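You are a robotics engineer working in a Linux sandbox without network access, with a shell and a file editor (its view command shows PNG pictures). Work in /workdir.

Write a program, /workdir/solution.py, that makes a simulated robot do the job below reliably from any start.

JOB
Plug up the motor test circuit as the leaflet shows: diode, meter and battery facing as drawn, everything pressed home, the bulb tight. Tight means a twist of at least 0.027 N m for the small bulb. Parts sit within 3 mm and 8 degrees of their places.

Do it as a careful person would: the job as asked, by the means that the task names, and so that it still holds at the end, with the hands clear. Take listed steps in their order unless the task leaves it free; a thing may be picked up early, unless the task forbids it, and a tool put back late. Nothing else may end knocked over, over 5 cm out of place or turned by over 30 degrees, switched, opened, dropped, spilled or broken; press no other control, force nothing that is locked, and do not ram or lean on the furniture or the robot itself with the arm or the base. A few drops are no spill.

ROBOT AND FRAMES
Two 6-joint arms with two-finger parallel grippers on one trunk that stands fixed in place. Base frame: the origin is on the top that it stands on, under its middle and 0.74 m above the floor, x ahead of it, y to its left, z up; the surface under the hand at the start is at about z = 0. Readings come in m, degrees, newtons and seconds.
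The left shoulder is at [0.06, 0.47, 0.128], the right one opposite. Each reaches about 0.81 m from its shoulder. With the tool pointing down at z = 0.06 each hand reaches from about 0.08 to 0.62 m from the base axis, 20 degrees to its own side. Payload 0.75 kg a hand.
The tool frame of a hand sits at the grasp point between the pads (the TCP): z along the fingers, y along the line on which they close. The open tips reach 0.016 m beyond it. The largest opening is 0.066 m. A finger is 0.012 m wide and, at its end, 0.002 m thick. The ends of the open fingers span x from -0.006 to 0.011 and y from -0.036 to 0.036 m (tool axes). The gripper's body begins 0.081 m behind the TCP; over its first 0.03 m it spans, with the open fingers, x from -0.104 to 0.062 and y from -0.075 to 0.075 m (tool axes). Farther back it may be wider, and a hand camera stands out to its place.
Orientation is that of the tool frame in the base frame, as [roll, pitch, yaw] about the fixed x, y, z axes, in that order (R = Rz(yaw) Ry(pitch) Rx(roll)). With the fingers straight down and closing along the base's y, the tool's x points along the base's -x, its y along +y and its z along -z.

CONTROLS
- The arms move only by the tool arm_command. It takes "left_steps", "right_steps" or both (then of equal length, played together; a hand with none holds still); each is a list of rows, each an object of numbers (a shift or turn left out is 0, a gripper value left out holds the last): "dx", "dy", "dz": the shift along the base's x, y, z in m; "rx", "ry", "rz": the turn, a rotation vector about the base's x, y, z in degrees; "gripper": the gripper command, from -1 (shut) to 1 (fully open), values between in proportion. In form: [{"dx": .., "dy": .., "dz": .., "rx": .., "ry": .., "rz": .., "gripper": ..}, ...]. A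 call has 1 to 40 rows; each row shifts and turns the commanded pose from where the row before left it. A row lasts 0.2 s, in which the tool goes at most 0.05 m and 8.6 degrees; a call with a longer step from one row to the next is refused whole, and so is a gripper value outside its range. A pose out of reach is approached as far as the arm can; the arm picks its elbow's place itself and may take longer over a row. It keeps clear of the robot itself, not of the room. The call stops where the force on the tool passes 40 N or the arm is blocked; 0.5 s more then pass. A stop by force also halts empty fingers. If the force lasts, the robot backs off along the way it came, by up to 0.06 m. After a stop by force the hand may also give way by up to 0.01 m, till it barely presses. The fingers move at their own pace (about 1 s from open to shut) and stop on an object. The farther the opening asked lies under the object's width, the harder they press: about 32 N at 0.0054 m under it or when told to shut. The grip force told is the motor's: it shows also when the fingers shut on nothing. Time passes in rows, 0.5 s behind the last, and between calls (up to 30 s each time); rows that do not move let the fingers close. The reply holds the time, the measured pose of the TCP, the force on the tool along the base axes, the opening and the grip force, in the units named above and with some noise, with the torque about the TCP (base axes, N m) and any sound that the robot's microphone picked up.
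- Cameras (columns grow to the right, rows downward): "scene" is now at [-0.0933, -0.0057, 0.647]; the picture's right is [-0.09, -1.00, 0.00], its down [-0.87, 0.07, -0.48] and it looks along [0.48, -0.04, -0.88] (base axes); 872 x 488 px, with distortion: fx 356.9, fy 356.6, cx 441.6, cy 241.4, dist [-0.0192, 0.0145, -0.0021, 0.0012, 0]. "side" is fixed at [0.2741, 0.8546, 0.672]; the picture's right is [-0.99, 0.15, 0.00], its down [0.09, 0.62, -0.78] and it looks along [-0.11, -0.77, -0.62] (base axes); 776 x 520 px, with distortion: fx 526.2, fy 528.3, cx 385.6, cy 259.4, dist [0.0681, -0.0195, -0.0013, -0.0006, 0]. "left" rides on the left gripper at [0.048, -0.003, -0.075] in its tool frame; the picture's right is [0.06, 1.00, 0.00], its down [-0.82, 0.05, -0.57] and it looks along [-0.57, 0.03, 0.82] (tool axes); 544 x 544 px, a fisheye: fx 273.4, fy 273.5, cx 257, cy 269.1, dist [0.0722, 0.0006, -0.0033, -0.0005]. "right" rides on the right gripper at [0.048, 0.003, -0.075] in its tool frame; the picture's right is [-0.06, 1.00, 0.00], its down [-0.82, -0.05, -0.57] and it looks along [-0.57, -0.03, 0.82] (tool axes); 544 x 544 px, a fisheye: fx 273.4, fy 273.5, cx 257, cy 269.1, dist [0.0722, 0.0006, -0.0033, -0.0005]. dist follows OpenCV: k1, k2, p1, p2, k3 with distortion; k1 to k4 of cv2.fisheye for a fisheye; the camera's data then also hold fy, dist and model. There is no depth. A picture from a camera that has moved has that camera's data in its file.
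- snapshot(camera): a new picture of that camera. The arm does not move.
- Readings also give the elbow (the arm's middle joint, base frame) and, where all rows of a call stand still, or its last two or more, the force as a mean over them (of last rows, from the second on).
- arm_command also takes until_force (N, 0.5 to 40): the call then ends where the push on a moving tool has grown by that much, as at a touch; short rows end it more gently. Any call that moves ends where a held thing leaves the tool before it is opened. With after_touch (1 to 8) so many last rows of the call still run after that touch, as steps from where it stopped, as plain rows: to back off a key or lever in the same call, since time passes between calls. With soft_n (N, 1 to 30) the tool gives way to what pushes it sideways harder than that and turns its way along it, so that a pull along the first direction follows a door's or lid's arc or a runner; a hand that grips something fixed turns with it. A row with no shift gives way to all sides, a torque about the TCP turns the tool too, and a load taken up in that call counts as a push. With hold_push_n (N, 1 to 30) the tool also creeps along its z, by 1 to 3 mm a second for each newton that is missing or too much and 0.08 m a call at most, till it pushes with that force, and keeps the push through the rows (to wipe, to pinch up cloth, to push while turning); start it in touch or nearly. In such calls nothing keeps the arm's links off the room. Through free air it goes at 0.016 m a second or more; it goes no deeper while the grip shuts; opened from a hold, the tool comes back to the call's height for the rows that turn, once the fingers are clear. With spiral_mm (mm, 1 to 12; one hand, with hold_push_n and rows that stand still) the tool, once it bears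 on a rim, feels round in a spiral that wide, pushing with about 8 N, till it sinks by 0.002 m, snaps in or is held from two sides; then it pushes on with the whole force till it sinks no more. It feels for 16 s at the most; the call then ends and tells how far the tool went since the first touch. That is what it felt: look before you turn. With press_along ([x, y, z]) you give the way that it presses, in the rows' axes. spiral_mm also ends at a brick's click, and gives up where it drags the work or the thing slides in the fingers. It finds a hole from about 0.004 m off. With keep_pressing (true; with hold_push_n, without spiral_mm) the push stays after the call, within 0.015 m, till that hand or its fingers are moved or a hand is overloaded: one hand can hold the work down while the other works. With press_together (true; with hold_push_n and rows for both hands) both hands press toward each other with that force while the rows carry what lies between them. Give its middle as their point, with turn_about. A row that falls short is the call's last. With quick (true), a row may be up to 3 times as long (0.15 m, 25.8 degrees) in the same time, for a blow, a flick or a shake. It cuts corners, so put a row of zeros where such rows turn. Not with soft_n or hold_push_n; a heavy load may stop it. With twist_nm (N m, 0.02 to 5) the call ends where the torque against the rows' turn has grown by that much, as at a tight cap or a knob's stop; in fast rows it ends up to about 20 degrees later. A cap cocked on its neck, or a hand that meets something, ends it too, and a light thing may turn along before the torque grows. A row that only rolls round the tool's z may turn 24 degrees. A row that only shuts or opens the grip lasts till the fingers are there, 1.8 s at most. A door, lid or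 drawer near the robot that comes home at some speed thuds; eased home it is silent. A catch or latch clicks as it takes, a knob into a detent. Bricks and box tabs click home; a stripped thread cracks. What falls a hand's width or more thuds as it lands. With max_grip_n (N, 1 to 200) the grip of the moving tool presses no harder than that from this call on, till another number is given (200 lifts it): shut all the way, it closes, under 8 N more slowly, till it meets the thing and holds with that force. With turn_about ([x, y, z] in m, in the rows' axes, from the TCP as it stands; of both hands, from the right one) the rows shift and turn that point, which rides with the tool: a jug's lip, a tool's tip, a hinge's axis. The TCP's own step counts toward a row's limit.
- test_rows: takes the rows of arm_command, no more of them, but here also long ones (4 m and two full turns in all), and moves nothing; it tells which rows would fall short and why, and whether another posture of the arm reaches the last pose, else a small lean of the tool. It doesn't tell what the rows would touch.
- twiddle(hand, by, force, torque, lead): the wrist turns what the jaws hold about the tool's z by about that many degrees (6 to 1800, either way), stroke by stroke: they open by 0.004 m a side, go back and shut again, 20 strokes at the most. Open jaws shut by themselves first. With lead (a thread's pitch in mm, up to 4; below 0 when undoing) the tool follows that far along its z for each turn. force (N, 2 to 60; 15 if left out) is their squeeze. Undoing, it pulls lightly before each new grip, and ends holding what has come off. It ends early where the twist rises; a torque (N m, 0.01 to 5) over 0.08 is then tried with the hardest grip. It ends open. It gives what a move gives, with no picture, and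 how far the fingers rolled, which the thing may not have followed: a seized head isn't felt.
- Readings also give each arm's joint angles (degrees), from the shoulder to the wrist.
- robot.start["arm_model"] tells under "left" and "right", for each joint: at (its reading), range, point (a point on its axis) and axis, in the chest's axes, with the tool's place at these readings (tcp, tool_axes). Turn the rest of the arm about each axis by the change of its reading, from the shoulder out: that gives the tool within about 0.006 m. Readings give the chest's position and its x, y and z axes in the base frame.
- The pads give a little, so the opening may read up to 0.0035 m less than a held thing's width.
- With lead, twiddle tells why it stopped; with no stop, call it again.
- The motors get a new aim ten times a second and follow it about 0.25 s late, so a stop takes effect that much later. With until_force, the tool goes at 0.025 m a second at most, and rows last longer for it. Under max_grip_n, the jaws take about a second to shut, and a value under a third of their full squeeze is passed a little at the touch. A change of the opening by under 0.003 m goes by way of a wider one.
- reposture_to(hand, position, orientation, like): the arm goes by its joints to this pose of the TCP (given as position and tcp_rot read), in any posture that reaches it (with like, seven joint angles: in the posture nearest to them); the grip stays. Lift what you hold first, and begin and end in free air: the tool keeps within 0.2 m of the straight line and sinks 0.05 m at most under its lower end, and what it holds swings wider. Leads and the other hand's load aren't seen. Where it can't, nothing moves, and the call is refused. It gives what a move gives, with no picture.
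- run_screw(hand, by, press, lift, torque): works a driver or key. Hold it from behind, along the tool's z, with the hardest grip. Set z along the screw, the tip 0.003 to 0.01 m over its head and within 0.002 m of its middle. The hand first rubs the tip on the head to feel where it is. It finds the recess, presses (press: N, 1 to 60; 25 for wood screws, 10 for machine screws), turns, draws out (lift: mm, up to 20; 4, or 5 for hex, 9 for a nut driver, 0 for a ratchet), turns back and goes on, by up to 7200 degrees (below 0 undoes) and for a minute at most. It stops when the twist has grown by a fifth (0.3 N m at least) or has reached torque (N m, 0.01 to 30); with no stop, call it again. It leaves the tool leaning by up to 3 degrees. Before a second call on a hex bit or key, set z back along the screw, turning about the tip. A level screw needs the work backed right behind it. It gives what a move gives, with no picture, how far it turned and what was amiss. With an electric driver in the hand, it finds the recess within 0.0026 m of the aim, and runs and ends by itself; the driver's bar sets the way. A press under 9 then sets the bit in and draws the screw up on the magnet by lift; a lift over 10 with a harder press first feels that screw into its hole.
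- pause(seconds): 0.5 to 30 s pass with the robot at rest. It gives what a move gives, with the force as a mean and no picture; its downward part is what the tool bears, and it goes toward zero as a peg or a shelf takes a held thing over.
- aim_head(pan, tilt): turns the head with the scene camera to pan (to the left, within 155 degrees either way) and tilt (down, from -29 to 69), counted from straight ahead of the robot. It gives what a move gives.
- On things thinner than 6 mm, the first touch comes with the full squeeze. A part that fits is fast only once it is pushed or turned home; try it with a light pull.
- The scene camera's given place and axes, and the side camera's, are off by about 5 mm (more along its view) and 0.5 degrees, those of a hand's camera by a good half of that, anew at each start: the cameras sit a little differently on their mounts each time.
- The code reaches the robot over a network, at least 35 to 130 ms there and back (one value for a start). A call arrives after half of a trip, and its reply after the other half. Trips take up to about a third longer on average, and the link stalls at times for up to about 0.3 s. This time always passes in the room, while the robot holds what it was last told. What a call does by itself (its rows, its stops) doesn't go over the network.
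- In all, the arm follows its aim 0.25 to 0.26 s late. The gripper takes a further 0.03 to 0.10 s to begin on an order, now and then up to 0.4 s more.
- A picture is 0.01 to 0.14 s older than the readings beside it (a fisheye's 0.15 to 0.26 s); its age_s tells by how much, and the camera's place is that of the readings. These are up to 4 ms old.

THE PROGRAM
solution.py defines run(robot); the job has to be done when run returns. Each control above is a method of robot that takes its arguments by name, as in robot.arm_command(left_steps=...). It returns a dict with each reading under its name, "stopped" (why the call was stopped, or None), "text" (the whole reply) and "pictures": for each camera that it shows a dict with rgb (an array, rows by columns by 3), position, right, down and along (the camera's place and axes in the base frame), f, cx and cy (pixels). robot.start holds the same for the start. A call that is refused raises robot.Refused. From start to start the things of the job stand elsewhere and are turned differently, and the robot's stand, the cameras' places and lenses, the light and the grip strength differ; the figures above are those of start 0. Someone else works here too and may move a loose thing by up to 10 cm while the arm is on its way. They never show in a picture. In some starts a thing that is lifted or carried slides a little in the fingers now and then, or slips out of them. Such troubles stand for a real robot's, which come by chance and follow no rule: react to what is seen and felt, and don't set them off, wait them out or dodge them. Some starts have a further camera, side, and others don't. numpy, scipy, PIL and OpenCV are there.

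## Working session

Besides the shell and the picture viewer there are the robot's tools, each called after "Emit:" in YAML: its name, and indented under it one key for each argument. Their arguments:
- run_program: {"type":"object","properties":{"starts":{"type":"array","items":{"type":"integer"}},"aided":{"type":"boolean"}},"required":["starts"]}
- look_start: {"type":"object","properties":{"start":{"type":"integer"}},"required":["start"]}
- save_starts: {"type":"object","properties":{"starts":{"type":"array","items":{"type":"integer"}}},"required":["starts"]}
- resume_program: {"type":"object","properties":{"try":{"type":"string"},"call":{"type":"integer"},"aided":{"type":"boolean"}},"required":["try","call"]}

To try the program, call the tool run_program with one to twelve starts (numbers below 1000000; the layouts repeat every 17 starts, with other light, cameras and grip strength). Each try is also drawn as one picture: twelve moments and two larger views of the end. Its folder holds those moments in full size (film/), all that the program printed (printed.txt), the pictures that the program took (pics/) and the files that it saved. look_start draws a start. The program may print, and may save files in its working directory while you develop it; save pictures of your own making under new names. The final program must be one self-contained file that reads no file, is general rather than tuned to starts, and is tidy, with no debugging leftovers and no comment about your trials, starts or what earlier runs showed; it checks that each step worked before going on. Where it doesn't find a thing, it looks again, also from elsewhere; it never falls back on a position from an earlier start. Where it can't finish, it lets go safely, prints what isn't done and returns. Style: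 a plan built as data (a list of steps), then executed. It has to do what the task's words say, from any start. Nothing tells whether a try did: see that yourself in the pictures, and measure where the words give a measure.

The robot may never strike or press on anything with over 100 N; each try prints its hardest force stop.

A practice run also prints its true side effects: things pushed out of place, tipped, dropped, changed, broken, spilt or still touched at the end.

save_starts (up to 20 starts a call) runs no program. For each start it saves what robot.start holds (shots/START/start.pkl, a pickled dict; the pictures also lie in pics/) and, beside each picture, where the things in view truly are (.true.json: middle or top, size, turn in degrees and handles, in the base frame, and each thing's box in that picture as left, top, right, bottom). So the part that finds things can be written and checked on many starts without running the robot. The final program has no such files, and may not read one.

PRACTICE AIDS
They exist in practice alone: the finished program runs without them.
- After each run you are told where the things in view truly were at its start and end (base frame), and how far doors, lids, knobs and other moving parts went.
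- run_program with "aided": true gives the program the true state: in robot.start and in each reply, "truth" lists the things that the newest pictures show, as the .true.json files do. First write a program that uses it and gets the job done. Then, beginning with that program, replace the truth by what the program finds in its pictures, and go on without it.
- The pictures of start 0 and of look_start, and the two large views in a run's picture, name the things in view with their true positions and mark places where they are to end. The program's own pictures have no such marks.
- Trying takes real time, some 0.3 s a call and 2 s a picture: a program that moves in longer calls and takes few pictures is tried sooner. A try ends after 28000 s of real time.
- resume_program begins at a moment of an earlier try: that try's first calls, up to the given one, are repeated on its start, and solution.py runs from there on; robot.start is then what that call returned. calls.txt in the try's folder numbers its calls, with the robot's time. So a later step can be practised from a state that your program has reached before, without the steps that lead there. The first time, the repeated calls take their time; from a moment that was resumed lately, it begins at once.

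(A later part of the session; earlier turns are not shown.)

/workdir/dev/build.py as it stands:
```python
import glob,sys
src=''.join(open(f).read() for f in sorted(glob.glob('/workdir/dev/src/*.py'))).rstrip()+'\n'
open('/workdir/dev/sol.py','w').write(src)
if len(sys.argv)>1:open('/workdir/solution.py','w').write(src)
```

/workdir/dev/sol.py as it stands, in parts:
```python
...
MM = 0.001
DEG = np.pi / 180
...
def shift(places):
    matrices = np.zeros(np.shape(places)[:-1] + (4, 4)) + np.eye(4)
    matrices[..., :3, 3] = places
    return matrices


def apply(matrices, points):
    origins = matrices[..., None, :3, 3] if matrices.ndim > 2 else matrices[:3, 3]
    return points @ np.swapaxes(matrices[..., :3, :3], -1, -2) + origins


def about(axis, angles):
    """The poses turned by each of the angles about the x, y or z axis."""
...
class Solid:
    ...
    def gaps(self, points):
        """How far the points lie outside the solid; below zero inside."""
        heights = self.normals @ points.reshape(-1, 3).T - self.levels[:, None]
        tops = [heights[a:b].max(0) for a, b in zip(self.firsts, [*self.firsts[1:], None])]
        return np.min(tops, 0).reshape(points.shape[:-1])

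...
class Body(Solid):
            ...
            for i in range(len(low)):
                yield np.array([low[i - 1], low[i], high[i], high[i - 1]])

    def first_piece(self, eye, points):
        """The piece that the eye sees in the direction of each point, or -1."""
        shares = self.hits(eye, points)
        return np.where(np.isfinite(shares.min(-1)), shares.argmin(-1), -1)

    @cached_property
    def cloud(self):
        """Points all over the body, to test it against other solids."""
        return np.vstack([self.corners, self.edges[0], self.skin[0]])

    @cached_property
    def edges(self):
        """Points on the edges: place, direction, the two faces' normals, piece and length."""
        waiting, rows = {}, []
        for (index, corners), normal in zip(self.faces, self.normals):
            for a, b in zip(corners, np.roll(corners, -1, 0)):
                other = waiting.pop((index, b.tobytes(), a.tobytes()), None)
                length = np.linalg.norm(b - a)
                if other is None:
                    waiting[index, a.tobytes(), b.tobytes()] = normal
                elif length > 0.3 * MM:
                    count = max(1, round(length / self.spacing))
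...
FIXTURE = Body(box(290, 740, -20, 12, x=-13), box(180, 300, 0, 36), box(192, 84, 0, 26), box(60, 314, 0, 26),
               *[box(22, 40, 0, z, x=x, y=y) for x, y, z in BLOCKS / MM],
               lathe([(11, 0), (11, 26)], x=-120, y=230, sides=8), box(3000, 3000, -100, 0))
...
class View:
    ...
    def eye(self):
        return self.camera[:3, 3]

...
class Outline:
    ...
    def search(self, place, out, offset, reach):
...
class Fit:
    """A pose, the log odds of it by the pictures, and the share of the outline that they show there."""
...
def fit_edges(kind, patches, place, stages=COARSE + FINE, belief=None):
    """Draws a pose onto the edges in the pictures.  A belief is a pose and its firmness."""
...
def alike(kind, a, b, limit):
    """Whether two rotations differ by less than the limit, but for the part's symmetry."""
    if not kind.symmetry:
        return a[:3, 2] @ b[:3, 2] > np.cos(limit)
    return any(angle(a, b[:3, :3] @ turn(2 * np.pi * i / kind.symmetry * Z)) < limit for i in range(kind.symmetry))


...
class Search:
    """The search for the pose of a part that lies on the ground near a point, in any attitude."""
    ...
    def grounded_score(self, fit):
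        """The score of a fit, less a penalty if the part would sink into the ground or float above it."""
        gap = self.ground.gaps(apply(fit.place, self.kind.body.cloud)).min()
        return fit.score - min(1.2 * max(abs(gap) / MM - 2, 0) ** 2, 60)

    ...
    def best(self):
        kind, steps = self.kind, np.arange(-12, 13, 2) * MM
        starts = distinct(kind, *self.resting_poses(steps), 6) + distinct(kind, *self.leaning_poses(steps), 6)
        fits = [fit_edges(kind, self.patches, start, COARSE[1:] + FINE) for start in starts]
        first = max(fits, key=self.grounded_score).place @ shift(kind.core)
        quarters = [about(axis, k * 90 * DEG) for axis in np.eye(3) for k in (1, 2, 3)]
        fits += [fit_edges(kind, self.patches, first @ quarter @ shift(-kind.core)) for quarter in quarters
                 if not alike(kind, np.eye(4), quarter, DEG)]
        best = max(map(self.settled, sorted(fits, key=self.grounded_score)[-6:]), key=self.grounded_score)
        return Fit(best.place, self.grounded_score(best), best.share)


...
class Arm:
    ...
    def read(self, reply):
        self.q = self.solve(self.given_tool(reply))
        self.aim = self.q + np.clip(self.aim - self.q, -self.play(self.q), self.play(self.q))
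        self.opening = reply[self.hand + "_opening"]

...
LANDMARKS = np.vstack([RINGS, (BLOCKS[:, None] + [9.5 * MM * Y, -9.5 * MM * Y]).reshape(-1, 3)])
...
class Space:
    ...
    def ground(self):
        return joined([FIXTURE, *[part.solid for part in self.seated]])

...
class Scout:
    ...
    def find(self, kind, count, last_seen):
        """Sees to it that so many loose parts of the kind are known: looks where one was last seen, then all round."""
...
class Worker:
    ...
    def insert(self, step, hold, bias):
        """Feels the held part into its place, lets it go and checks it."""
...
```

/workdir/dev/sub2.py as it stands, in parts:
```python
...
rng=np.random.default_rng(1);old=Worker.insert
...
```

View /workdir/v/a.png

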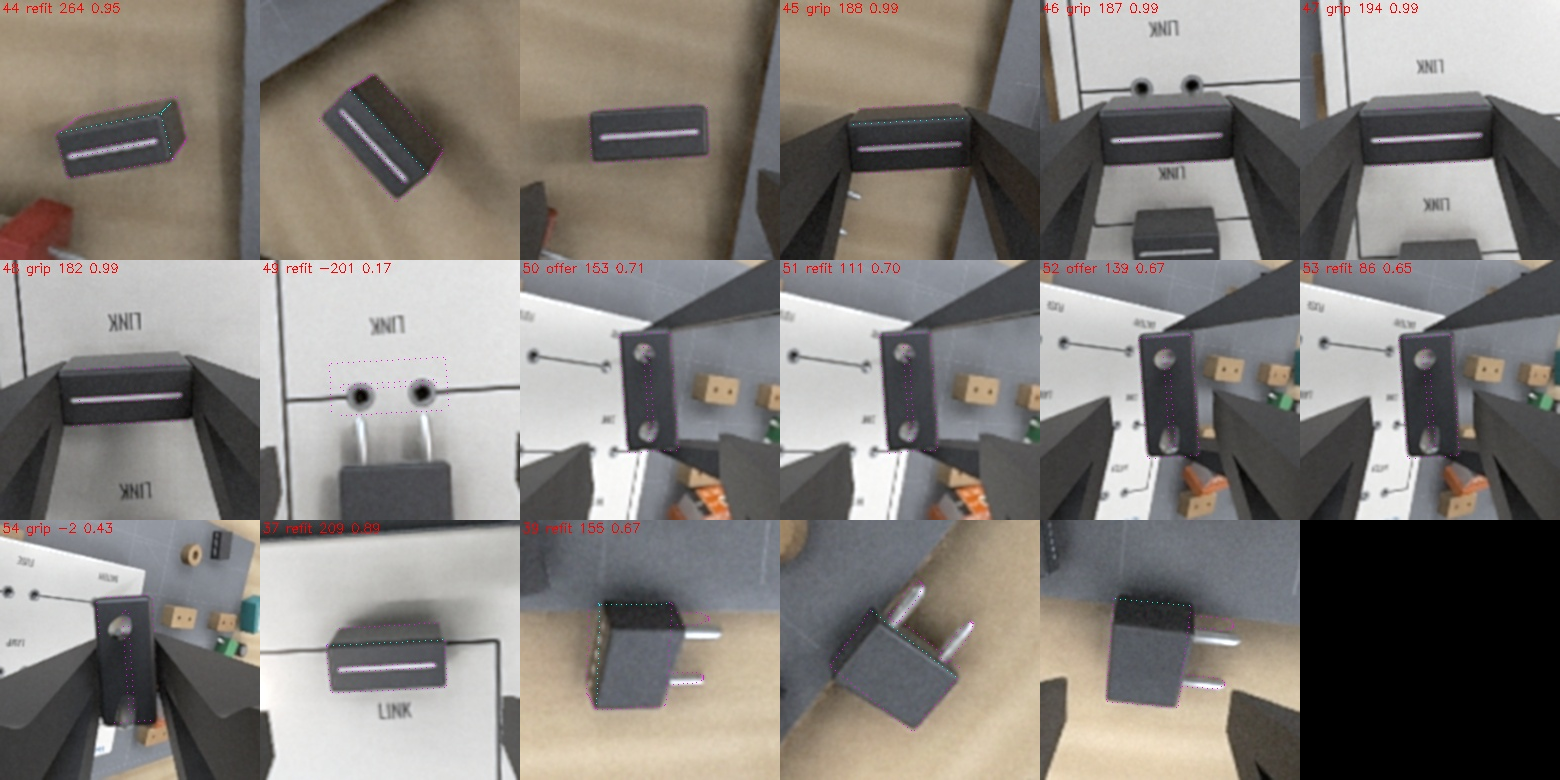

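```bash
cd /workdir/dev; cp sol.py sol_v1.py; python3 - <<'E'
import re
p='src/40_vision.py';s=open(p).read()
s=s.replace('''        """The score of a fit, less a penalty if the part would sink into the ground or float above it."""
        gap = self.ground.gaps(apply(fit.place, self.kind.body.cloud)).min()
''','''        """The score of a fit, less a penalty if the part would float, or sink into the ground where that has no hole."""
        points = apply(fit.place, self.kind.body.cloud)
        over_hole = np.linalg.norm(points[:, None, :2] - LANDMARKS[:, :2], axis=-1).min(1) < 4.5 * MM
        gap = np.maximum(self.ground.gaps(points), np.where(over_hole, 0, -1)).min()
''')
s=s.replace('''        first = max(fits, key=self.grounded_score).place @ shift(kind.core)
        quarters = [about(axis, k * 90 * DEG) for axis in np.eye(3) for k in (1, 2, 3)]
        fits += [fit_edges(kind, self.patches, first @ quarter @ shift(-kind.core)) for quarter in quarters
                 if not alike(kind, np.eye(4), quarter, DEG)]
        best = max(map(self.settled, sorted(fits, key=self.grounded_score)[-6:]), key=self.grounded_score)
        return Fit(best.place, self.grounded_score(best), best.share)
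''','''        fits.sort(key=self.grounded_score)
        for _ in range(3):
            leader = fits[-1].place
            fits += [fit_edges(kind, self.patches, leader @ tumble) for tumble in kind.tumbles]
            fits = sorted(fits, key=self.grounded_score)[-6:]
            if alike(kind, fits[-1].place, leader, 10 * DEG):
                break
        best = max(map(self.settled, fits), key=self.grounded_score)
        return Fit(best.place, self.grounded_score(best), best.share)


def search_lying(kind, views, point, ground):
    """The best fit of a part near a point; one at the rim of the search is sought again round its own middle."""
    fit = Search(kind, views, point, ground).best()
    core = apply(fit.place, kind.core)
    if np.linalg.norm(core - point) < 14 * MM:
        return fit
    return max(fit, Search(kind, views, core, ground).best(), key=lambda fit: fit.score)
''')
open(p,'w').write(s)
p='src/30_parts.py';s=open(p).read()
s=s.replace('''    @cached_property
    def resting(self):''','''    @cached_property
    def tumbles(self):
        """The turns about the core after which the part may look much the same."""
        turns = [about(axis, k * 90 * DEG) for axis in (X, Y) for k in (1, 2, 3)]
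        turns += [about(Z, k * 45 * DEG) for k in range(1, 8 // self.symmetry if self.symmetry else 0)]
        return shift(self.core) @ np.array(turns) @ shift(-self.core)

    @cached_property
    def resting(self):''')
open(p,'w').write(s)
E
python3 build.py
cat > y2.py <<'E'
import os;os.environ['OPENBLAS_NUM_THREADS']='1'
import sys,pickle,glob,re,cv2,numpy as np,time
cv2.setNumThreads(1)
sys.path.insert(0,'/workdir/dev')
import sol,sol_v1;from y1 import *
from multiprocessing import Pool
def cases():
    out=[]
    for f in sorted(glob.glob('/workdir/runs/02[58]_start*/trace.txt')):
        for m in re.finditer(r'search #(\d+) ([a-z ]+) at .* score (-?\d+) share ([.\d]+)',open(f).read()):
            if int(m[3])>30 and int(m[3])+250*float(m[4])>200:out.append((f.split('/')[-2],int(m[1]),m[2]))
    return out
def job(c):
    kind,V,point,place=get(*c[:2]);rng=np.random.default_rng(c[1]);a=rng.uniform(0,7);off=np.r_[np.cos(a),np.sin(a),0]*rng.uniform(.012,.026);core=apply(place,kind.core)
    k1=[k for k in sol_v1.KINDS if k.name==kind.name][0];r={};t=time.process_time()
    r['new']=search_lying(kind,V,point,FIXTURE);r['t']=time.process_time()-t;r['old']=place
    p2=core*[1,1,0]+off+point[2]*Z
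    r['new_off']=search_lying(kind,V,p2,FIXTURE);f=sol_v1.Search(k1,V,p2,sol_v1.FIXTURE).best();r['old_off']=Fit(f.place,f.score,f.share)
    return c,r
if __name__=='__main__':
    C=cases();C=[c for i,c in enumerate(C) if c[2]=='link' or i%2==0];print(len(C))
    with Pool(2) as p:R=p.map(job,C,4)
    pickle.dump(R,open('y2.pkl','wb'))
E
time timeout 570 python3 y2.py
```

```text
301
real	9m30.010s
user	0m0.317s
sys	0m0.041s
```

```bash
cd /workdir/dev; pkill -f y2.py; mkdir -p frozen; cp sol.py frozen/sol.py; sed -i "s#^import sol,sol_v1#sys.path.insert(0,'/workdir/dev/frozen');import sol,sol_v1#" y2.py; nohup python3 y2.py > y2.log 2>&1 &
cd /workdir/runs; python3 - <<'E'
import glob,re,collections
C=collections.Counter()
for f in sorted(glob.glob('02[568]_start*/trace.txt')):
    L=open(f).read().split('\n');step=''
    for i,l in enumerate(L):
        if '=====' in l:step=re.search(r'===== (\w+ [a-z ]+)',l)[1].strip()
        m=re.search(r"bear \w+ (\d+) (\{.*\}) (\S+) went \[([^\]]*)\].*part z ([\d.]+)",l)
        if m and int(m[1])>2:
            spiral='spiral' in m[2];prev=L[i-1] if ' ! ' in L[i-1] else ''
            why='sank' if 'sank' in prev else 'force' if 'force on' in prev else 'other:'+prev[prev.find('stopped'):][:60] if 'stopped' in prev else 'ran out'
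            snap=m[3]=='snap' or any('bear' in x and ' snap ' in x for x in L[i-3:i])
            nxt=[x for x in L[i+1:i+22] if 'SETBACK' in x or 'TRUTH' in x]
            res='ok' if not nxt or 'TRUTH' in nxt[0] else nxt[0].split('SETBACK')[1]
            C[('bulb' if 'bulb' in step and 'holder' not in step else 'part','spiral' if spiral else 'plain',why if spiral or why!='ran out' else '',snap,res)]+=1
            if not snap and 'bulb ' not in step+' ' or (not snap and 'holder' in step):print(f[:11],step,l[l.find('bear'):][:130],why,res)
for k,v in sorted(C.items()):print(v,k)
E
```

```text
025_start34 set_in knob bear right 22 {'spiral_mm': 4.0} - went [ -3.1   8.8 -17.9] [ 3.4 -1.4  0.7] open 20.5 part z 51.9 sank  it did not go in
025_start34 set_in knob bear right 22 {'spiral_mm': 5.1} - went [-2.2  6.3 -8. ] [ 2.9 -1.6  1.6] open 20.2 part z 60.3 sank  it did not go in
025_start35 set_in link bear right 22 {'spiral_mm': 3.0} - went [-1.2  3.7 -2.8] [ 2.  -0.5 -0.6] open 12.9 part z 50.4 ran out  it did not go in
025_start35 set_in propeller bear right 15 {'spiral_mm': 2.0} - went [  3.6   1.2 -13.7] [ 1.8 -0.8  1.3] open 48.0 part z 89.7 sank  it did not go in
025_start37 set_in link bear right 22 {'spiral_mm': 3.0} - went [  8.3   3.9 -36.2] [ 2.8 -2.4 -0.8] open 31.1 part z 12.9 sank  it did not go in
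025_start41 set_in resistor bear right 22 {'spiral_mm': 3.0} - went [ 3.9  5.7 -3.5] [ 1.4 -1.3  1.2] open 34.9 part z 49.5 ran out  it did not go in
025_start43 set_in link bear right 22 {'spiral_mm': 3.0} - went [ -6.    3.7 -20.4] [ 0.6 -2.1  2. ] open 31.2 part z 30.4 sank  it did not go in
025_start43 set_in link bear right 22 {'spiral_mm': 3.0} - went [  0.4   4.2 -12.1] [ 1.8 -0.1 -0.1] open 13.1 part z 37.3 sank ok
025_start43 set_in bulb holder bear right 22 {'spiral_mm': 3.0} - went [ -0.5   3.  -12.4] [ 1.3 -0.1  0.4] open 19.2 part z 36.3 sank ok
025_start44 set_in link bear left 22 {'spiral_mm': 3.0} - went [  0.1  -5.8 -13.7] [-6.4 -0.7  0.7] open 12.9 part z 35.9 sank ok
025_start45 set_in link bear left 22 {'spiral_mm': 3.0} - went [ -0.1  -3.8 -11.6] [-2.8 -0.7 -0.1] open 12.8 part z 38.1 sank okTraceback (most recent call last):
  File "<stdin>", line 6, in <module>
TypeError: 'NoneType' object is not subscriptable
```

```bash
cd /workdir/runs; python3 - <<'E'
import glob,re,collections
C=collections.Counter()
for f in sorted(glob.glob('02[568]_start*/trace.txt')):
    L=open(f).read().split('\n');step=''
    for i,l in enumerate(L):
        if '=====' in l:step=(re.search(r'===== (\w+ [a-z ]+)',l) or [0,'?'])[1].strip()
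        m=re.search(r"bear \w+ (\d+) (\{.*\}) (\S+) went \[([^\]]*)\].*part z ([\d.]+)",l)
        if m and int(m[1])>2:
            spiral='spiral' in m[2];prev=L[i-1] if ' ! ' in L[i-1] else ''
            why='sank' if 'sank' in prev else 'force' if 'force on' in prev else 'other:'+prev[prev.find('stopped'):][:60] if 'stopped' in prev else 'ran out'
            snap=m[3]=='snap' or any('bear' in x and ' snap ' in x for x in L[i-3:i])
            nxt=[x for x in L[i+1:i+22] if 'SETBACK' in x or 'TRUTH' in x]
            res='ok' if not nxt or 'TRUTH' in nxt[0] else nxt[0].split('SETBACK')[1]
            C[('bulb' if m[1]=='5' else 'part','spiral' if spiral else 'plain',why if spiral or why!='ran out' else '',snap,res)]+=1
            if not snap and m[1]!='5' and res=='ok' or m[1]=='5' and (spiral or res!='ok'):print(f[:11],step,l[l.find('bear'):][:130],why,res)
for k,v in sorted(C.items()):print(v,k)
E
grep -h "not heard" 02[5-8]*/printed.txt | wc -l
```

```text
025_start34 set_in bulb bear left 5 {'spiral_mm': 3.0} - went [-0.   0.6 -7.3] [0.9 0.6 0.3] open 13.8 part z 63.3 sank ok
025_start35 set_in bulb bear left 5 {'spiral_mm': 3.0} - went [-1.5  4.  -4. ] [-1.1 -0.7  0.3] open 13.8 part z 66.3 sank ok
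025_start36 set_in bulb bear left 5 {'spiral_mm': 3.0} - went [-0.7 -2.1 -5.5] [-1.3 -0.5 -0.3] open 14.1 part z 64.8 ran out ok
025_start43 set_in link bear right 22 {'spiral_mm': 3.0} - went [  0.4   4.2 -12.1] [ 1.8 -0.1 -0.1] open 13.1 part z 37.3 sank ok
025_start43 set_in bulb holder bear right 22 {'spiral_mm': 3.0} - went [ -0.5   3.  -12.4] [ 1.3 -0.1  0.4] open 19.2 part z 36.3 sank ok
025_start43 set_in bulb bear left 5 {'spiral_mm': 3.0} - went [-1.8  3.7 -4.5] [ 0.1 -0.4  0.8] open 14.1 part z 65.9 sank ok
025_start44 set_in link bear left 22 {'spiral_mm': 3.0} - went [  0.1  -5.8 -13.7] [-6.4 -0.7  0.7] open 12.9 part z 35.9 sank ok
025_start45 set_in link bear left 22 {'spiral_mm': 3.0} - went [ -0.1  -3.8 -11.6] [-2.8 -0.7 -0.1] open 12.8 part z 38.1 sank ok
025_start47 set_in bulb bear left 5 {'spiral_mm': 3.0} - went [-1.2  5.  -9. ] [-1.  -0.2 -0.1] open 13.8 part z 62.8 sank ok
025_start47 set_in motor bear left 22 {'spiral_mm': 3.0} - went [ -0.7  -0.7 -13.2] [-2.4 -1.8 -0.1] open 33.2 part z 35.1 sank ok
025_start49 set_in bulb bear left 5 {'spiral_mm': 3.0} - went [ 0.5  1.1 -7. ] [-0.2 -0.4 -0.1] open 14.1 part z 63.9 sank ok
025_start50 set_in motor bear left 22 {'spiral_mm': 3.0} - went [ 0.  -3.5 -8.8] [-2.4 -0.7 -0.6] open 26.7 part z 39.1 sank ok
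025_start50 set_in battery bear left 22 {'spiral_mm': 4.0} - went [  2.9  -2.6 -13. ] [-1.1  1.  -0.7] open 55.0 part z 37.9 sank ok
028_start57 set_in link bear left 22 {'spiral_mm': 3.0} - went [-0.2 -4.9 -9.8] [-2.  -0.4 -0. ] open 13.2 part z 36.7 sank ok
028_start58 set_in diode bear left 22 {} - went [ 0.  -1.9 -7.4] [-2.5 -1.4 -0.4] open 19.2 part z 34.2 ran out ok
028_start59 set_in link bear left 22 {'spiral_mm': 3.0} - went [ -0.2  -4.8 -13.4] [-4.  -0.7 -0.3] open 12.9 part z 35.5 sank ok
028_start59 set_in diode bear left 22 {'spiral_mm': 3.5} - went [ 0.3 -3.6 -8.6] [-1.2 -0.1 -0.3] open 19.2 part z 36.5 force ok
028_start59 set_in speed control bear left 22 {'spiral_mm': 3.0} - went [ 0.3 -3.6 -8.9] [-1.5 -0.2 -0. ] open 29.0 part z 36.4 sank ok
028_start64 set_in link bear right 22 {} - went [ 1.2  2.1 -5.2] [ 1.2 -0.1 -0.6] open 30.7 part z 35.2 ran out ok
028_start64 set_in bulb bear left 5 {'spiral_mm': 3.0} - went [ 2.9 -1.2 -5.7] [-1.4 -1.7  0.1] open 14.0 part z 64.5 sank ok
16 ('bulb', 'plain', '', False, 'ok')
1 ('bulb', 'spiral', 'ran out', False, 'ok')
6 ('bulb', 'spiral', 'sank', False, 'ok')
2 ('part', 'plain', '', False, ' it did not go in')
2 ('part', 'plain', '', False, 'ok')
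36 ('part', 'plain', '', True, 'ok')
1 ('part', 'spiral', 'force', False, 'ok')
9 ('part', 'spiral', 'ran out', False, ' it did not go in')
3 ('part', 'spiral', 'ran out', False, ' it does not sit in its place')
6 ('part', 'spiral', 'ran out', True, 'ok')
7 ('part', 'spiral', 'sank', False, ' it did not go in')
10 ('part', 'spiral', 'sank', False, 'ok')
292 ('part', 'spiral', 'sank', True, 'ok')
2
```

```bash
cd /workdir/dev; wc -l src/*; cat y2.log | tail -5; ls -la y2.pkl; cat y2.py
```

```text
   121 src/10_head.py
   197 src/20_body.py
   122 src/30_parts.py
    37 src/35_hand.py
   449 src/40_vision.py
   261 src/50_arm.py
   146 src/55_calib.py
    50 src/58_survey.py
   153 src/60_space.py
   230 src/70_grasp.py
   148 src/75_scout.py
   375 src/80_job.py
    73 src/90_plan.py
  2362 total
301
import os;os.environ['OPENBLAS_NUM_THREADS']='1'
import sys,pickle,glob,re,cv2,numpy as np,time
cv2.setNumThreads(1)
sys.path.insert(0,'/workdir/dev')
sys.path.insert(0,'/workdir/dev/frozen');import sol,sol_v1;from y1 import *
from multiprocessing import Pool
def cases():
    out=[]
    for f in sorted(glob.glob('/workdir/runs/02[58]_start*/trace.txt')):
        for m in re.finditer(r'search #(\d+) ([a-z ]+) at .* score (-?\d+) share ([.\d]+)',open(f).read()):
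            if int(m[3])>30 and int(m[3])+250*float(m[4])>200:out.append((f.split('/')[-2],int(m[1]),m[2]))
    return out
def job(c):
    kind,V,point,place=get(*c[:2]);rng=np.random.default_rng(c[1]);a=rng.uniform(0,7);off=np.r_[np.cos(a),np.sin(a),0]*rng.uniform(.012,.026);core=apply(place,kind.core)
    k1=[k for k in sol_v1.KINDS if k.name==kind.name][0];r={};t=time.process_time()
    r['new']=search_lying(kind,V,point,FIXTURE);r['t']=time.process_time()-t;r['old']=place
    p2=core*[1,1,0]+off+point[2]*Z
    r['new_off']=search_lying(kind,V,p2,FIXTURE);f=sol_v1.Search(k1,V,p2,sol_v1.FIXTURE).best();r['old_off']=Fit(f.place,f.score,f.share)
    return c,r
if __name__=='__main__':
    C=cases();C=[c for i,c in enumerate(C) if c[2]=='link' or i%2==0];print(len(C))
    with Pool(2) as p:R=p.map(job,C,4)
    pickle.dump(R,open('y2.pkl','wb'))ls: cannot access 'y2.pkl': No such file or directory
```

```bash
cd /workdir/dev; cat src/40_vision*
```

```text
# ---------------------------------------------------------------- pictures

# Means of log(red / green), log(blue / green) and log(brightness / the board's), then the
# spreads in saturation, in hue and in brightness.
COLOURS = {
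    "black": ((0.015, -0.01, -1.14), (0.08, 0.025, 0.23)),
    "white": ((0.005, -0.01, -0.03), (0.05, 0.02, 0.27)),
    "steel": ((0.005, -0.01, -0.45), (0.1, 0.04, 0.36)),
    "brass": ((0.12, -0.33, -0.52), (0.08, 0.03, 0.36)),
    "cream": ((0.03, -0.12, -0.17), (0.04, 0.018, 0.26)),
    "blue": ((-0.3, 0.36, -0.85), (0.16, 0.04, 0.26)),
    "purple": ((0.21, 0.42, -0.8), (0.13, 0.04, 0.3)),
    "green": ((-0.44, -0.33, -0.75), (0.15, 0.06, 0.24)),
    "lime": ((-0.55, -0.46, -0.58), (0.11, 0.035, 0.22)),
    "teal": ((-0.47, 0.0, -0.65), (0.16, 0.05, 0.24)),
    "yellow": ((0.18, -0.82, -0.58), (0.18, 0.04, 0.25)),
    "red": ((0.68, -0.06, -0.96), (0.18, 0.06, 0.3)),
    "orange": ((0.54, -0.39, -0.6), (0.13, 0.04, 0.24)),
    "label": ((0.49, -0.38, -0.54), (0.28, 0.07, 0.3)),
}


def tones(rgb):
    red, green, blue = np.log(np.moveaxis(rgb, -1, 0) + 0.07)
    return np.stack([red - green, blue - green, np.log(rgb.mean(-1) + 0.07)], -1)


def density(tone, colour):
    mean, spread = (np.float32(v) for v in COLOURS[colour])
    c, s = unit(mean[:2])
    squares = np.sum(((tone - mean) @ np.float32([[c, -s, 0], [s, c, 0], [0, 0, 1]]) / spread) ** 2, -1)
    return (1 + squares / 8) ** -5.5 / (14 * spread.prod())


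def commonness(tone, around):
    """How common each pixel's colour is among the pixels around."""
    low, step, count = np.array([-1.1, -1.3, -2.2]), np.array([0.04, 0.04, 0.06]), 56
    cells = np.clip((tone - low) / step, 0, count - 1).astype(int) @ [count * count, count, 1]
    tally = np.bincount(cells[around], minlength=count ** 3).reshape((count,) * 3).astype(np.float32)
    return np.float32(gaussian_filter(tally, 0.7).ravel()[cells] / max(around.sum(), 1) / step.prod() + 0.3)


def colour_odds(tone, usual, colour):
    return np.float32(np.minimum(np.log(density(tone, colour) / usual + 0.05), 3))


def sample(image, places):
    """The image's values at these (column, row) places."""
    rows = np.float32(places).reshape(len(places), -1, 2)
    return cv2.remap(image, rows, None, cv2.INTER_LINEAR).reshape(places.shape[:-1] + image.shape[2:])


class View:
    """A picture, the pose of its camera and the solids that may be in the way of it."""

    def __init__(self, picture, camera, white, blockers=(), slack=0.7 * MM):
        self.rgb, self.camera, self.white = picture["rgb"], camera, np.float32(white)
        self.blockers, self.slack = blockers, slack
        self.focus = np.array([picture["f"], picture.get("fy", picture["f"])])
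        self.centre = np.array([picture["cx"], picture["cy"]])
        self.bend = np.r_[picture.get("dist", ()), np.zeros(5)]
        self.fisheye = picture.get("model") == "fisheye"

    @property
    def eye(self):
        return self.camera[:3, 3]

    def pixels(self, points, camera=None):
        x, y, z = np.moveaxis(apply(inverse(self.camera if camera is None else camera), points), -1, 0)
        k = self.bend
        if self.fisheye:
            radius = np.maximum(np.hypot(x, y), 1e-9)
            off = np.arctan2(radius, z)
            gain = off * np.polyval([k[3], k[2], k[1], k[0], 1], off * off) / radius
            u, v = x * gain, y * gain
        else:
            x, y = x / np.maximum(z, 1e-3), y / np.maximum(z, 1e-3)
            square = x * x + y * y
            gain = np.polyval([k[4], k[1], k[0], 1], square)
            u = x * gain + 2 * k[2] * x * y + k[3] * (square + 2 * x * x)
            v = y * gain + 2 * k[3] * x * y + k[2] * (square + 2 * y * y)
        return np.stack([u, v], -1) * self.focus + self.centre

    def shows(self, points, margin=1.0 * MM):
        """Whether the points lie in the picture with nothing known in front of them."""
        pixels = self.pixels(points)
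        free = np.all((pixels > 3) & (pixels < np.array(self.rgb.shape[1::-1]) - 4), -1)
        free &= unit(points - self.eye) @ self.camera[:3, 2] > np.cos((53 if self.fisheye else 60) * DEG)
        for solid in self.blockers:
            free &= solid.hits(self.eye, points, margin).min(-1) > 1
        return free

    def colours(self, points):
        """The colours seen at a grid of points, the board's white being 1."""
        return cv2.remap(self.rgb, self.pixels(points).astype(np.float32), None, cv2.INTER_CUBIC) / self.white

    def grid_shows(self, points, stride, margin=2 * MM):
        free = self.shows(points[stride // 2::stride, stride // 2::stride], margin).astype(np.uint8)
        return cv2.resize(free, points.shape[1::-1], interpolation=cv2.INTER_NEAREST) > 0


def placed(view, camera):
    other = copy.copy(view)
    other.camera = camera
    other.blockers = [solid.at(camera @ inverse(view.camera)) for solid in view.blockers]
    return other


class Patch:
    """The part of a view round a point, as a plain camera aimed at that point would show it."""
    PITCH = 0.33 * MM

    def __init__(self, view, point, radius):
        self.view = view
        self.frame = pose(axes_from(point - view.eye, view.camera[:3, 1]), view.eye)
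        depth = np.linalg.norm(point - view.eye)
        self.focus = depth / self.PITCH
        self.half = int((radius + 22 * MM) / self.PITCH)
        steps = np.arange(-self.half, self.half + 1) * self.PITCH
        across, down = np.meshgrid(steps, steps)
        points = apply(self.frame, np.stack([across, down, np.full_like(down, depth)], -1))
        rgb = view.colours(points)
        self.light = cv2.GaussianBlur(rgb ** 2.2, (0, 0), 0.7)
        self.free = view.grid_shows(points, 5)
        self.tone = tones(cv2.GaussianBlur(rgb, (0, 0), 1.0))
        self.usual = commonness(self.tone, self.free & (np.hypot(across, down) > radius + 3 * MM))
        self.known = {}

    def odds(self, colour):
        """For each pixel, the log odds that it shows this colour and not the surroundings."""
        if colour not in self.known:
            self.known[colour] = colour_odds(self.tone, self.usual, colour) * self.free
        return self.known[colour]

    @cached_property
    def edge_odds(self):
        """For eight directions, one image under the other: the log odds of an edge near each pixel."""
        light = cv2.GaussianBlur(self.light, (0, 0), 0.8)
        gx, gy = (cv2.Sobel(light, cv2.CV_32F, *order, scale=0.25) for order in ((1, 0), (0, 1)))
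        slope = np.sqrt(np.sum(gx * gx + gy * gy, -1))
        way = 0.5 * np.arctan2(2 * np.sum(gx * gy, -1), np.sum(gx * gx - gy * gy, -1))
        here = np.indices(slope.shape)[::-1].transpose(1, 2, 0)
        step = np.stack([np.cos(way), np.sin(way)], -1)
        peak = (slope >= sample(slope, here + step)) & (slope > sample(slope, here - step))
        contrast = slope / (2.6 * light.mean(-1) + 0.05)
        strength = peak * contrast ** 2 / (contrast ** 2 + 0.1 ** 2)
        near = [cv2.GaussianBlur(np.float32(strength * np.cos(way - k * np.pi / 8) ** 12), (0, 0), 2.6) for k in range(8)]
        return np.vstack([np.log(0.3 + 5 * np.minimum(6.5 * n, 1)) * self.free for n in near])

    def blobs(self, kind):
        """For each pixel, how much of the part's chief colours lies round it."""
        odds = np.maximum.reduce([self.odds(colour) for colour in kind.chief_colours])
        return cv2.GaussianBlur(np.clip(odds, -1, 2), (0, 0), kind.girth / 3 / self.PITCH)

    def pixels(self, local):
        return local[..., :2] * (float(self.focus) / local[..., 2:]) + self.half


# ---------------------------------------------------------------- measuring a part

def quick_scores(body, patches, rotations, places, moves=np.zeros((1, 3)), edges=True, stride=1):
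    """How well the body agrees with the pictures, for many poses and many shifts of each."""
    points, _, piece, _ = (a[::stride] for a in body.skin)
    colours = body.colours[piece]
    scores = np.zeros((len(rotations), len(moves)), np.float32)
    for patch in patches:
        toward = np.einsum("nji,nj->ni", rotations, patch.view.eye - places) - body.middle
        sight = np.argmax(toward @ SIGHTS.T, 1)
        local = inverse(patch.frame)
        turned, origins = np.float32(local[:3, :3] @ rotations).transpose(0, 2, 1), np.float32(apply(local, places))
        slides = np.float32(patch.pixels(origins.mean(0) + moves @ local[:3, :3].T) - patch.pixels(origins.mean(0)))
        pixels = patch.pixels(np.float32(points) @ turned + origins[:, None])
        areas = 0.06 * stride * body.exposure[sight, ::stride]
        layers = [(patch.odds(c), pixels[:, colours == c], areas[:, colours == c]) for c in set(colours)]
        if edges:
            sketch = body.sketches[sight]
            pixels = patch.pixels(sketch[..., :3] @ turned + origins[:, None])
            out = sketch[..., 3:6] @ turned
            pixels[..., 1] += np.round(np.arctan2(out[..., 1], out[..., 0]) * 8 / np.pi) % 8 * len(patch.free)
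            layers.append((patch.edge_odds, pixels, sketch[..., 6]))
        for image, pixels, weights in layers:
            for i, slide in enumerate(slides):
                scores[:, i] += np.einsum("ij,ij->i", sample(image, pixels + slide), weights)
    return scores / len(patches)


class Outline:
    """The edges that a body in a given pose shows in a patch, and the edges found near them."""

    def __init__(self, body, place, patch, offset, reach):
        self.patch = patch
        outline = body.outline(apply(inverse(place), patch.view.eye))
        shown = patch.view.shows(apply(place, outline[0]))
        self.points, out, self.rim, self.length, self.colour = (a[shown] for a in outline)
        if shown.any():
            self.search(place, out, offset, reach)

    def search(self, place, out, offset, reach):
        patch = self.patch
        local = inverse(patch.frame) @ place
        self.start = patch.pixels(apply(local, self.points)) + offset
        along = patch.pixels(apply(local, self.points + 0.3 * MM * out)) + offset - self.start
        self.normal = unit(along)
        steps = np.arange(-reach - 2, reach + 3)
        lines = self.start[:, None] + steps[:, None] * self.normal[:, None]
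        side = self.normal[:, None, ::-1] * [1, -1]
        light = sum(sample(patch.light, lines + k * side) for k in (-1.5, 0, 1.5)) / 3
        slope = np.linalg.norm(light[:, 2:] - light[:, :-2], axis=-1)
        before, here, after = slope[:, :-2], slope[:, 1:-1], slope[:, 2:]
        peak = (here >= before) & (here > after)
        self.places = steps[2:-2] + peak * (before - after) / np.minimum(2 * (before - 2 * here + after), -1e-9)
        contrast = here / (2.6 * light[:, 2:-2].mean(-1) + 0.05)
        self.strength = peak * contrast ** 2 / (contrast ** 2 + np.where(self.rim, 0.12, 0.08)[:, None] ** 2)
        for colour in set(self.colour):
            these = self.colour == colour
            chance = 1 / (1 + np.exp(-sample(patch.odds(colour), lines[these])))
            inside, outside = chance[:, :-4], chance[:, 4:]
            fitting = np.where(self.rim[these, None], (0.15 + inside) * (1.3 - outside), inside * outside)
            self.strength[these] *= np.minimum(fitting, 1) if colour not in ("steel", "label") else 0.3 + 0.5 * fitting

    def misses(self, place, offset):
        """How far each edge found lies from the body's edge, in pixels, and the body's points."""
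        seen = apply(inverse(self.patch.frame) @ place, self.points)
        now = np.sum((self.patch.pixels(seen) + offset - self.start) * self.normal, 1)
        return self.places - now[:, None], seen

    def pull(self, place, offset, blur, pivot):
        """Rows of the least squares problem in a shift and a turn about the pivot."""
        misses, seen = self.misses(place, offset)
        weights = self.strength * np.exp(-0.5 * (misses / blur) ** 2)
        total = weights.sum(1)
        target = (weights * misses).sum(1) / (total + 1e-9)
        gradient = np.c_[self.normal, -np.sum(self.normal * seen[:, :2], 1) / seen[:, 2]]
        gradient = (gradient * self.patch.focus / seen[:, 2:]) @ self.patch.frame[:3, :3].T
        rows = np.c_[gradient, np.cross(apply(place, self.points) - pivot, gradient), self.normal]
        return rows, target, total / (total + 0.15) * self.length * np.where(self.rim, 1, 0.5) / (blur ** 2 * 2)

    def support(self, place, offset):
        """The log odds that these edges are there, and the share of the outline that was found."""
        misses, _ = self.misses(place, offset)
        found = np.max(self.strength * np.exp(-0.5 * (misses / 1.3) ** 2), 1)
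        floor = np.where(self.rim & ~np.isin(self.colour, ("steel", "label")), 0.25, 0.6)
        rim = self.length * self.rim
        return self.length @ np.log(floor + 5 * found), rim @ np.minimum(found / 0.3, 1), rim.sum()


@dataclass
class Fit:
    """A pose, the log odds of it by the pictures, and the share of the outline that they show there."""
    place: np.ndarray
    score: float = -np.inf
    share: float = 0.0

    @property
    def merit(self):
        return self.score + 250 * self.share


LOOSE = np.diag(np.r_[[1 / (8 * MM)] * 3, [1 / (25 * DEG)] * 3] ** 2)
COARSE = ((14, (6, 5, 4)), (9, (3.5, 3, 2.2)))
FINE = ((6, (2.2, 1.8, 1.4)), (4, (1.2, 1.0, 1.0)))


def fit_edges(kind, patches, place, stages=COARSE + FINE, belief=None):
    """Draws a pose onto the edges in the pictures.  A belief is a pose and its firmness."""
    body = kind.body
    expected, firmness = belief or (place, LOOSE)
    offsets = np.zeros((len(patches), 2))
    size = 6 + offsets.size
    outlines = []
    for reach, blurs in stages:
        outlines = [(i, Outline(body, place, patch, offsets[i], reach)) for i, patch in enumerate(patches)]
        outlines = [(i, outline) for i, outline in outlines if len(outline.points)]
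        for blur in blurs:
            pivot = apply(place, kind.core)
            error = np.r_[apply(expected, kind.core) - pivot, turn_vector(expected @ inverse(place))]
            normal, right = np.zeros((size, size)), np.zeros(size)
            normal[:6, :6], right[:6] = firmness, firmness @ error
            for i, patch in enumerate(patches):
                own = [6 + 2 * i, 7 + 2 * i]
                normal[own, own] = (Patch.PITCH / patch.view.slack) ** 2
                right[own] = -normal[own, own] * offsets[i]
            for i, outline in outlines:
                rows, target, weight = outline.pull(place, offsets[i], blur, pivot)
                own = np.r_[:6, 6 + 2 * i, 7 + 2 * i]
                normal[np.ix_(own, own)] += rows.T * weight @ rows
                right[own] += rows.T * weight @ target
            step = np.linalg.solve(normal, right)
            place = shift(pivot) @ nudge(step[:6]) @ shift(-pivot) @ place
            offsets += step[6:].reshape(-1, 2)
    if not outlines:
        return Fit(place)
    odds, found, length = np.sum([outline.support(place, offsets[i]) for i, outline in outlines], 0)
    strain = sum(np.sum((o * Patch.PITCH / p.view.slack) ** 2) for o, p in zip(offsets, patches))
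    colours = quick_scores(body, patches, place[None, :3, :3], place[None, :3, 3], edges=False)[0, 0]
    return Fit(place, (odds - 2 * strain) / len(patches) + colours, found / max(length, 1))


def alike(kind, a, b, limit):
    """Whether two rotations differ by less than the limit, but for the part's symmetry."""
    if not kind.symmetry:
        return a[:3, 2] @ b[:3, 2] > np.cos(limit)
    return any(angle(a, b[:3, :3] @ turn(2 * np.pi * i / kind.symmetry * Z)) < limit for i in range(kind.symmetry))


def floors_near(ground, point):
    """The heights of the surfaces that a part near this point may lie on."""
    spots = point * [1, 1, 0] + lattice([-0.015, 0, 0.015], [-0.015, 0, 0.015], [0])
    return {round(1 - ground.hits(spot + Z, spot[None]).min(), 3) for spot in spots}


def best_shifts(kind, patches, rotations, places, moves):
    scores = quick_scores(kind.body, patches, rotations, places, moves, stride=3)
    return rotations, places + moves[scores.argmax(1)], scores.max(1)


def distinct(kind, rotations, places, scores, count):
    starts = []
    for i in np.argsort(-scores):
        if not any(alike(kind, rotations[i], start, 24 * DEG) for start in starts):
            starts.append(pose(rotations[i], places[i]))
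        if len(starts) == count:
            break
    return starts


def firmness(frame, shifts, turns):
    """The firmness of a belief with these spreads, in mm and degrees, along the axes of a frame."""
    axes = np.kron(np.eye(2), frame[:3, :3])
    return axes @ np.diag(1 / np.r_[np.multiply(shifts, MM), np.multiply(turns, DEG)] ** 2) @ axes.T


class Search:
    """The search for the pose of a part that lies on the ground near a point, in any attitude."""

    def __init__(self, kind, views, point, ground):
        self.kind, self.point, self.ground = kind, point, ground.near(point, 0.08)
        self.patches = [Patch(view, point, kind.reach) for view in views]

    def resting_poses(self, steps):
        """For each way in which the part can lie flat: its rotation, best place and score."""
        kind, found = self.kind, []
        lowest = np.min(kind.body.corners @ kind.resting[:, 2].T, 0)
        for floor in floors_near(self.ground, self.point):
            places = np.c_[self.point[:2] - (kind.resting @ kind.core)[:, :2], floor - lowest]
            found.append(best_shifts(kind, self.patches, kind.resting, places, lattice(steps, steps, [0])))
        return [np.concatenate(column) for column in zip(*found)]

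    def leaning_poses(self, steps):
        """The same for the likeliest of all other attitudes, round the spot that has most of the part's colour."""
        kind, points = self.kind, self.point + lattice(steps, steps, steps)
        colour = sum(sample(p.blobs(kind), p.pixels(apply(inverse(p.frame), points))) for p in self.patches)
        blob = points[np.argmax(colour - 100 * (self.ground.gaps(points) < 3 * MM))]
        rotations, places = kind.attitudes, blob - kind.attitudes @ kind.core
        for keep, step in ((500, 3.5 * MM), (150, 2.5 * MM), (None, 1.2 * MM)):
            moves = step * (lattice(*[[-1, 0, 1]] * 3) if len(rotations) < 600 else np.r_[np.eye(3), -np.eye(3), [0 * Z]])
            rotations, places, scores = best_shifts(kind, self.patches, rotations, places, moves)
            best = np.argsort(-scores)[:keep]
            rotations, places, scores = rotations[best], places[best], scores[best]
        return rotations, places, scores

    def grounded_score(self, fit):
        """The score of a fit, less a penalty if the part would float, or sink into the ground where that has no hole."""
        points = apply(fit.place, self.kind.body.cloud)
        over_hole = np.linalg.norm(points[:, None, :2] - LANDMARKS[:, :2], axis=-1).min(1) < 4.5 * MM
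        gap = np.maximum(self.ground.gaps(points), np.where(over_hole, 0, -1)).min()
        return fit.score - min(1.2 * max(abs(gap) / MM - 2, 0) ** 2, 60)

    def settled(self, fit):
        """The fit with the part flat on the ground, if the pictures allow that."""
        kind, ups = self.kind, self.kind.resting[:, 2]
        rolls = not kind.symmetry and abs(fit.place[2, 2]) < 0.3
        up = unit(fit.place[2, :3] * [1, 1, 0]) if rolls else ups[np.argmax(ups @ fit.place[2, :3])]
        core = apply(fit.place, kind.core)
        flat = shift(core) @ pose(turn(np.cross(fit.place[:3, :3] @ up, Z))) @ shift(-core) @ fit.place
        gap = min((apply(flat, kind.body.corners)[:, 2].min() - floor for floor in floors_near(self.ground, core)), key=abs)
        if up @ fit.place[2, :3] < np.cos(14 * DEG) or abs(gap) > 7 * MM:
            return fit
        flat = shift(-gap * Z) @ flat
        level = fit_edges(kind, self.patches, flat, COARSE[1:] + FINE, (flat, firmness(np.eye(4), (8, 8, 0.25), (0.3, 0.3, 25))))
        level.score += 20
        return max(fit, level, key=lambda f: f.score)

    def best(self):
        kind, steps = self.kind, np.arange(-12, 13, 2) * MM
        starts = distinct(kind, *self.resting_poses(steps), 6) + distinct(kind, *self.leaning_poses(steps), 6)
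        fits = [fit_edges(kind, self.patches, start, COARSE[1:] + FINE) for start in starts]
        fits.sort(key=self.grounded_score)
        for _ in range(3):
            leader = fits[-1].place
            fits += [fit_edges(kind, self.patches, leader @ tumble) for tumble in kind.tumbles]
            fits = sorted(fits, key=self.grounded_score)[-6:]
            if alike(kind, fits[-1].place, leader, 10 * DEG):
                break
        best = max(map(self.settled, fits), key=self.grounded_score)
        return Fit(best.place, self.grounded_score(best), best.share)


def search_lying(kind, views, point, ground):
    """The best fit of a part near a point; one at the rim of the search is sought again round its own middle."""
    fit = Search(kind, views, point, ground).best()
    core = apply(fit.place, kind.core)
    if np.linalg.norm(core - point) < 14 * MM:
        return fit
    return max(fit, Search(kind, views, core, ground).best(), key=lambda fit: fit.score)


def refit(kind, views, place, firm):
    """The fit of a part that is believed, so firmly, to be in this pose."""
    patches = [Patch(view, apply(place, kind.core), kind.reach) for view in views]
    return fit_edges(kind, patches, place, belief=(place, firm))


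def swivelled(place, pivot, most):
    """The pose turned both ways about the pivot's y axis, in steps of six degrees."""
    return pivot @ about(Y, np.arange(-most, most + 1, 6) * DEG) @ inverse(pivot) @ place


def search_slid(kind, view, tool, place):
    """The best fit of a held part, supposing that it has slid and turned between the fingers since it had this pose."""
    patches = [Patch(view, apply(place, kind.core), kind.reach + 8 * MM)]
    pivot = place @ about(X, np.pi / 2) if kind is PROPELLER else tool @ shift(TIP - 6 * MM * Z)
    poses, steps = swivelled(place, pivot, 60), np.arange(-12, 13, 2) * MM
    found = best_shifts(kind, patches, poses[:, :3, :3], poses[:, :3, 3], lattice(steps, [0], steps) @ pivot[:3, :3].T)
    starts = [place, pose(place[:3, :3], found[1][len(poses) // 2]), *distinct(kind, *found, 2)]
    fits = [fit_edges(kind, patches, start, belief=(start, firmness(pivot, (3, 1, 3), (2, 6, 2)))) for start in starts]
    return max(fits, key=lambda fit: fit.merit - 1.5 * angle(fit.place, place) / DEG)


def search_offered(kind, own, view, tool, place):
    """The fit of a part that the other hand's own view shows in this pose.

    The arms may be some millimetres at odds, and the part may be more turned in that hand than its own view tells.
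    """
    core, steps = apply(place, kind.core), np.arange(-10, 11) * MM
    patch, poses = Patch(view, core, kind.reach), swivelled(place, pose(tool[:3, :3], core), 36)
    moves = lattice(steps, steps, [0]) @ patch.frame[:3, :3].T
    scores = quick_scores(kind.body, [patch], poses[:, :3, :3], poses[:, :3, 3], moves)

    def fitted(start, move, swivel):
        views = [placed(own, shift(move) @ own.camera), view]
        return refit(kind, views, shift(move) @ start, firmness(tool, [2.5] * 3, (1, swivel, 1)))

    i, j = np.unravel_index(scores.argmax(), scores.shape)
    turned = fitted(poses[i], moves[j], 5)
    fit = max(fitted(place, 0 * Z, 1), fitted(place, moves[scores[len(poses) // 2].argmax()], 1), key=lambda fit: fit.merit)
    return turned if turned.merit > fit.merit + 40 else fit
```

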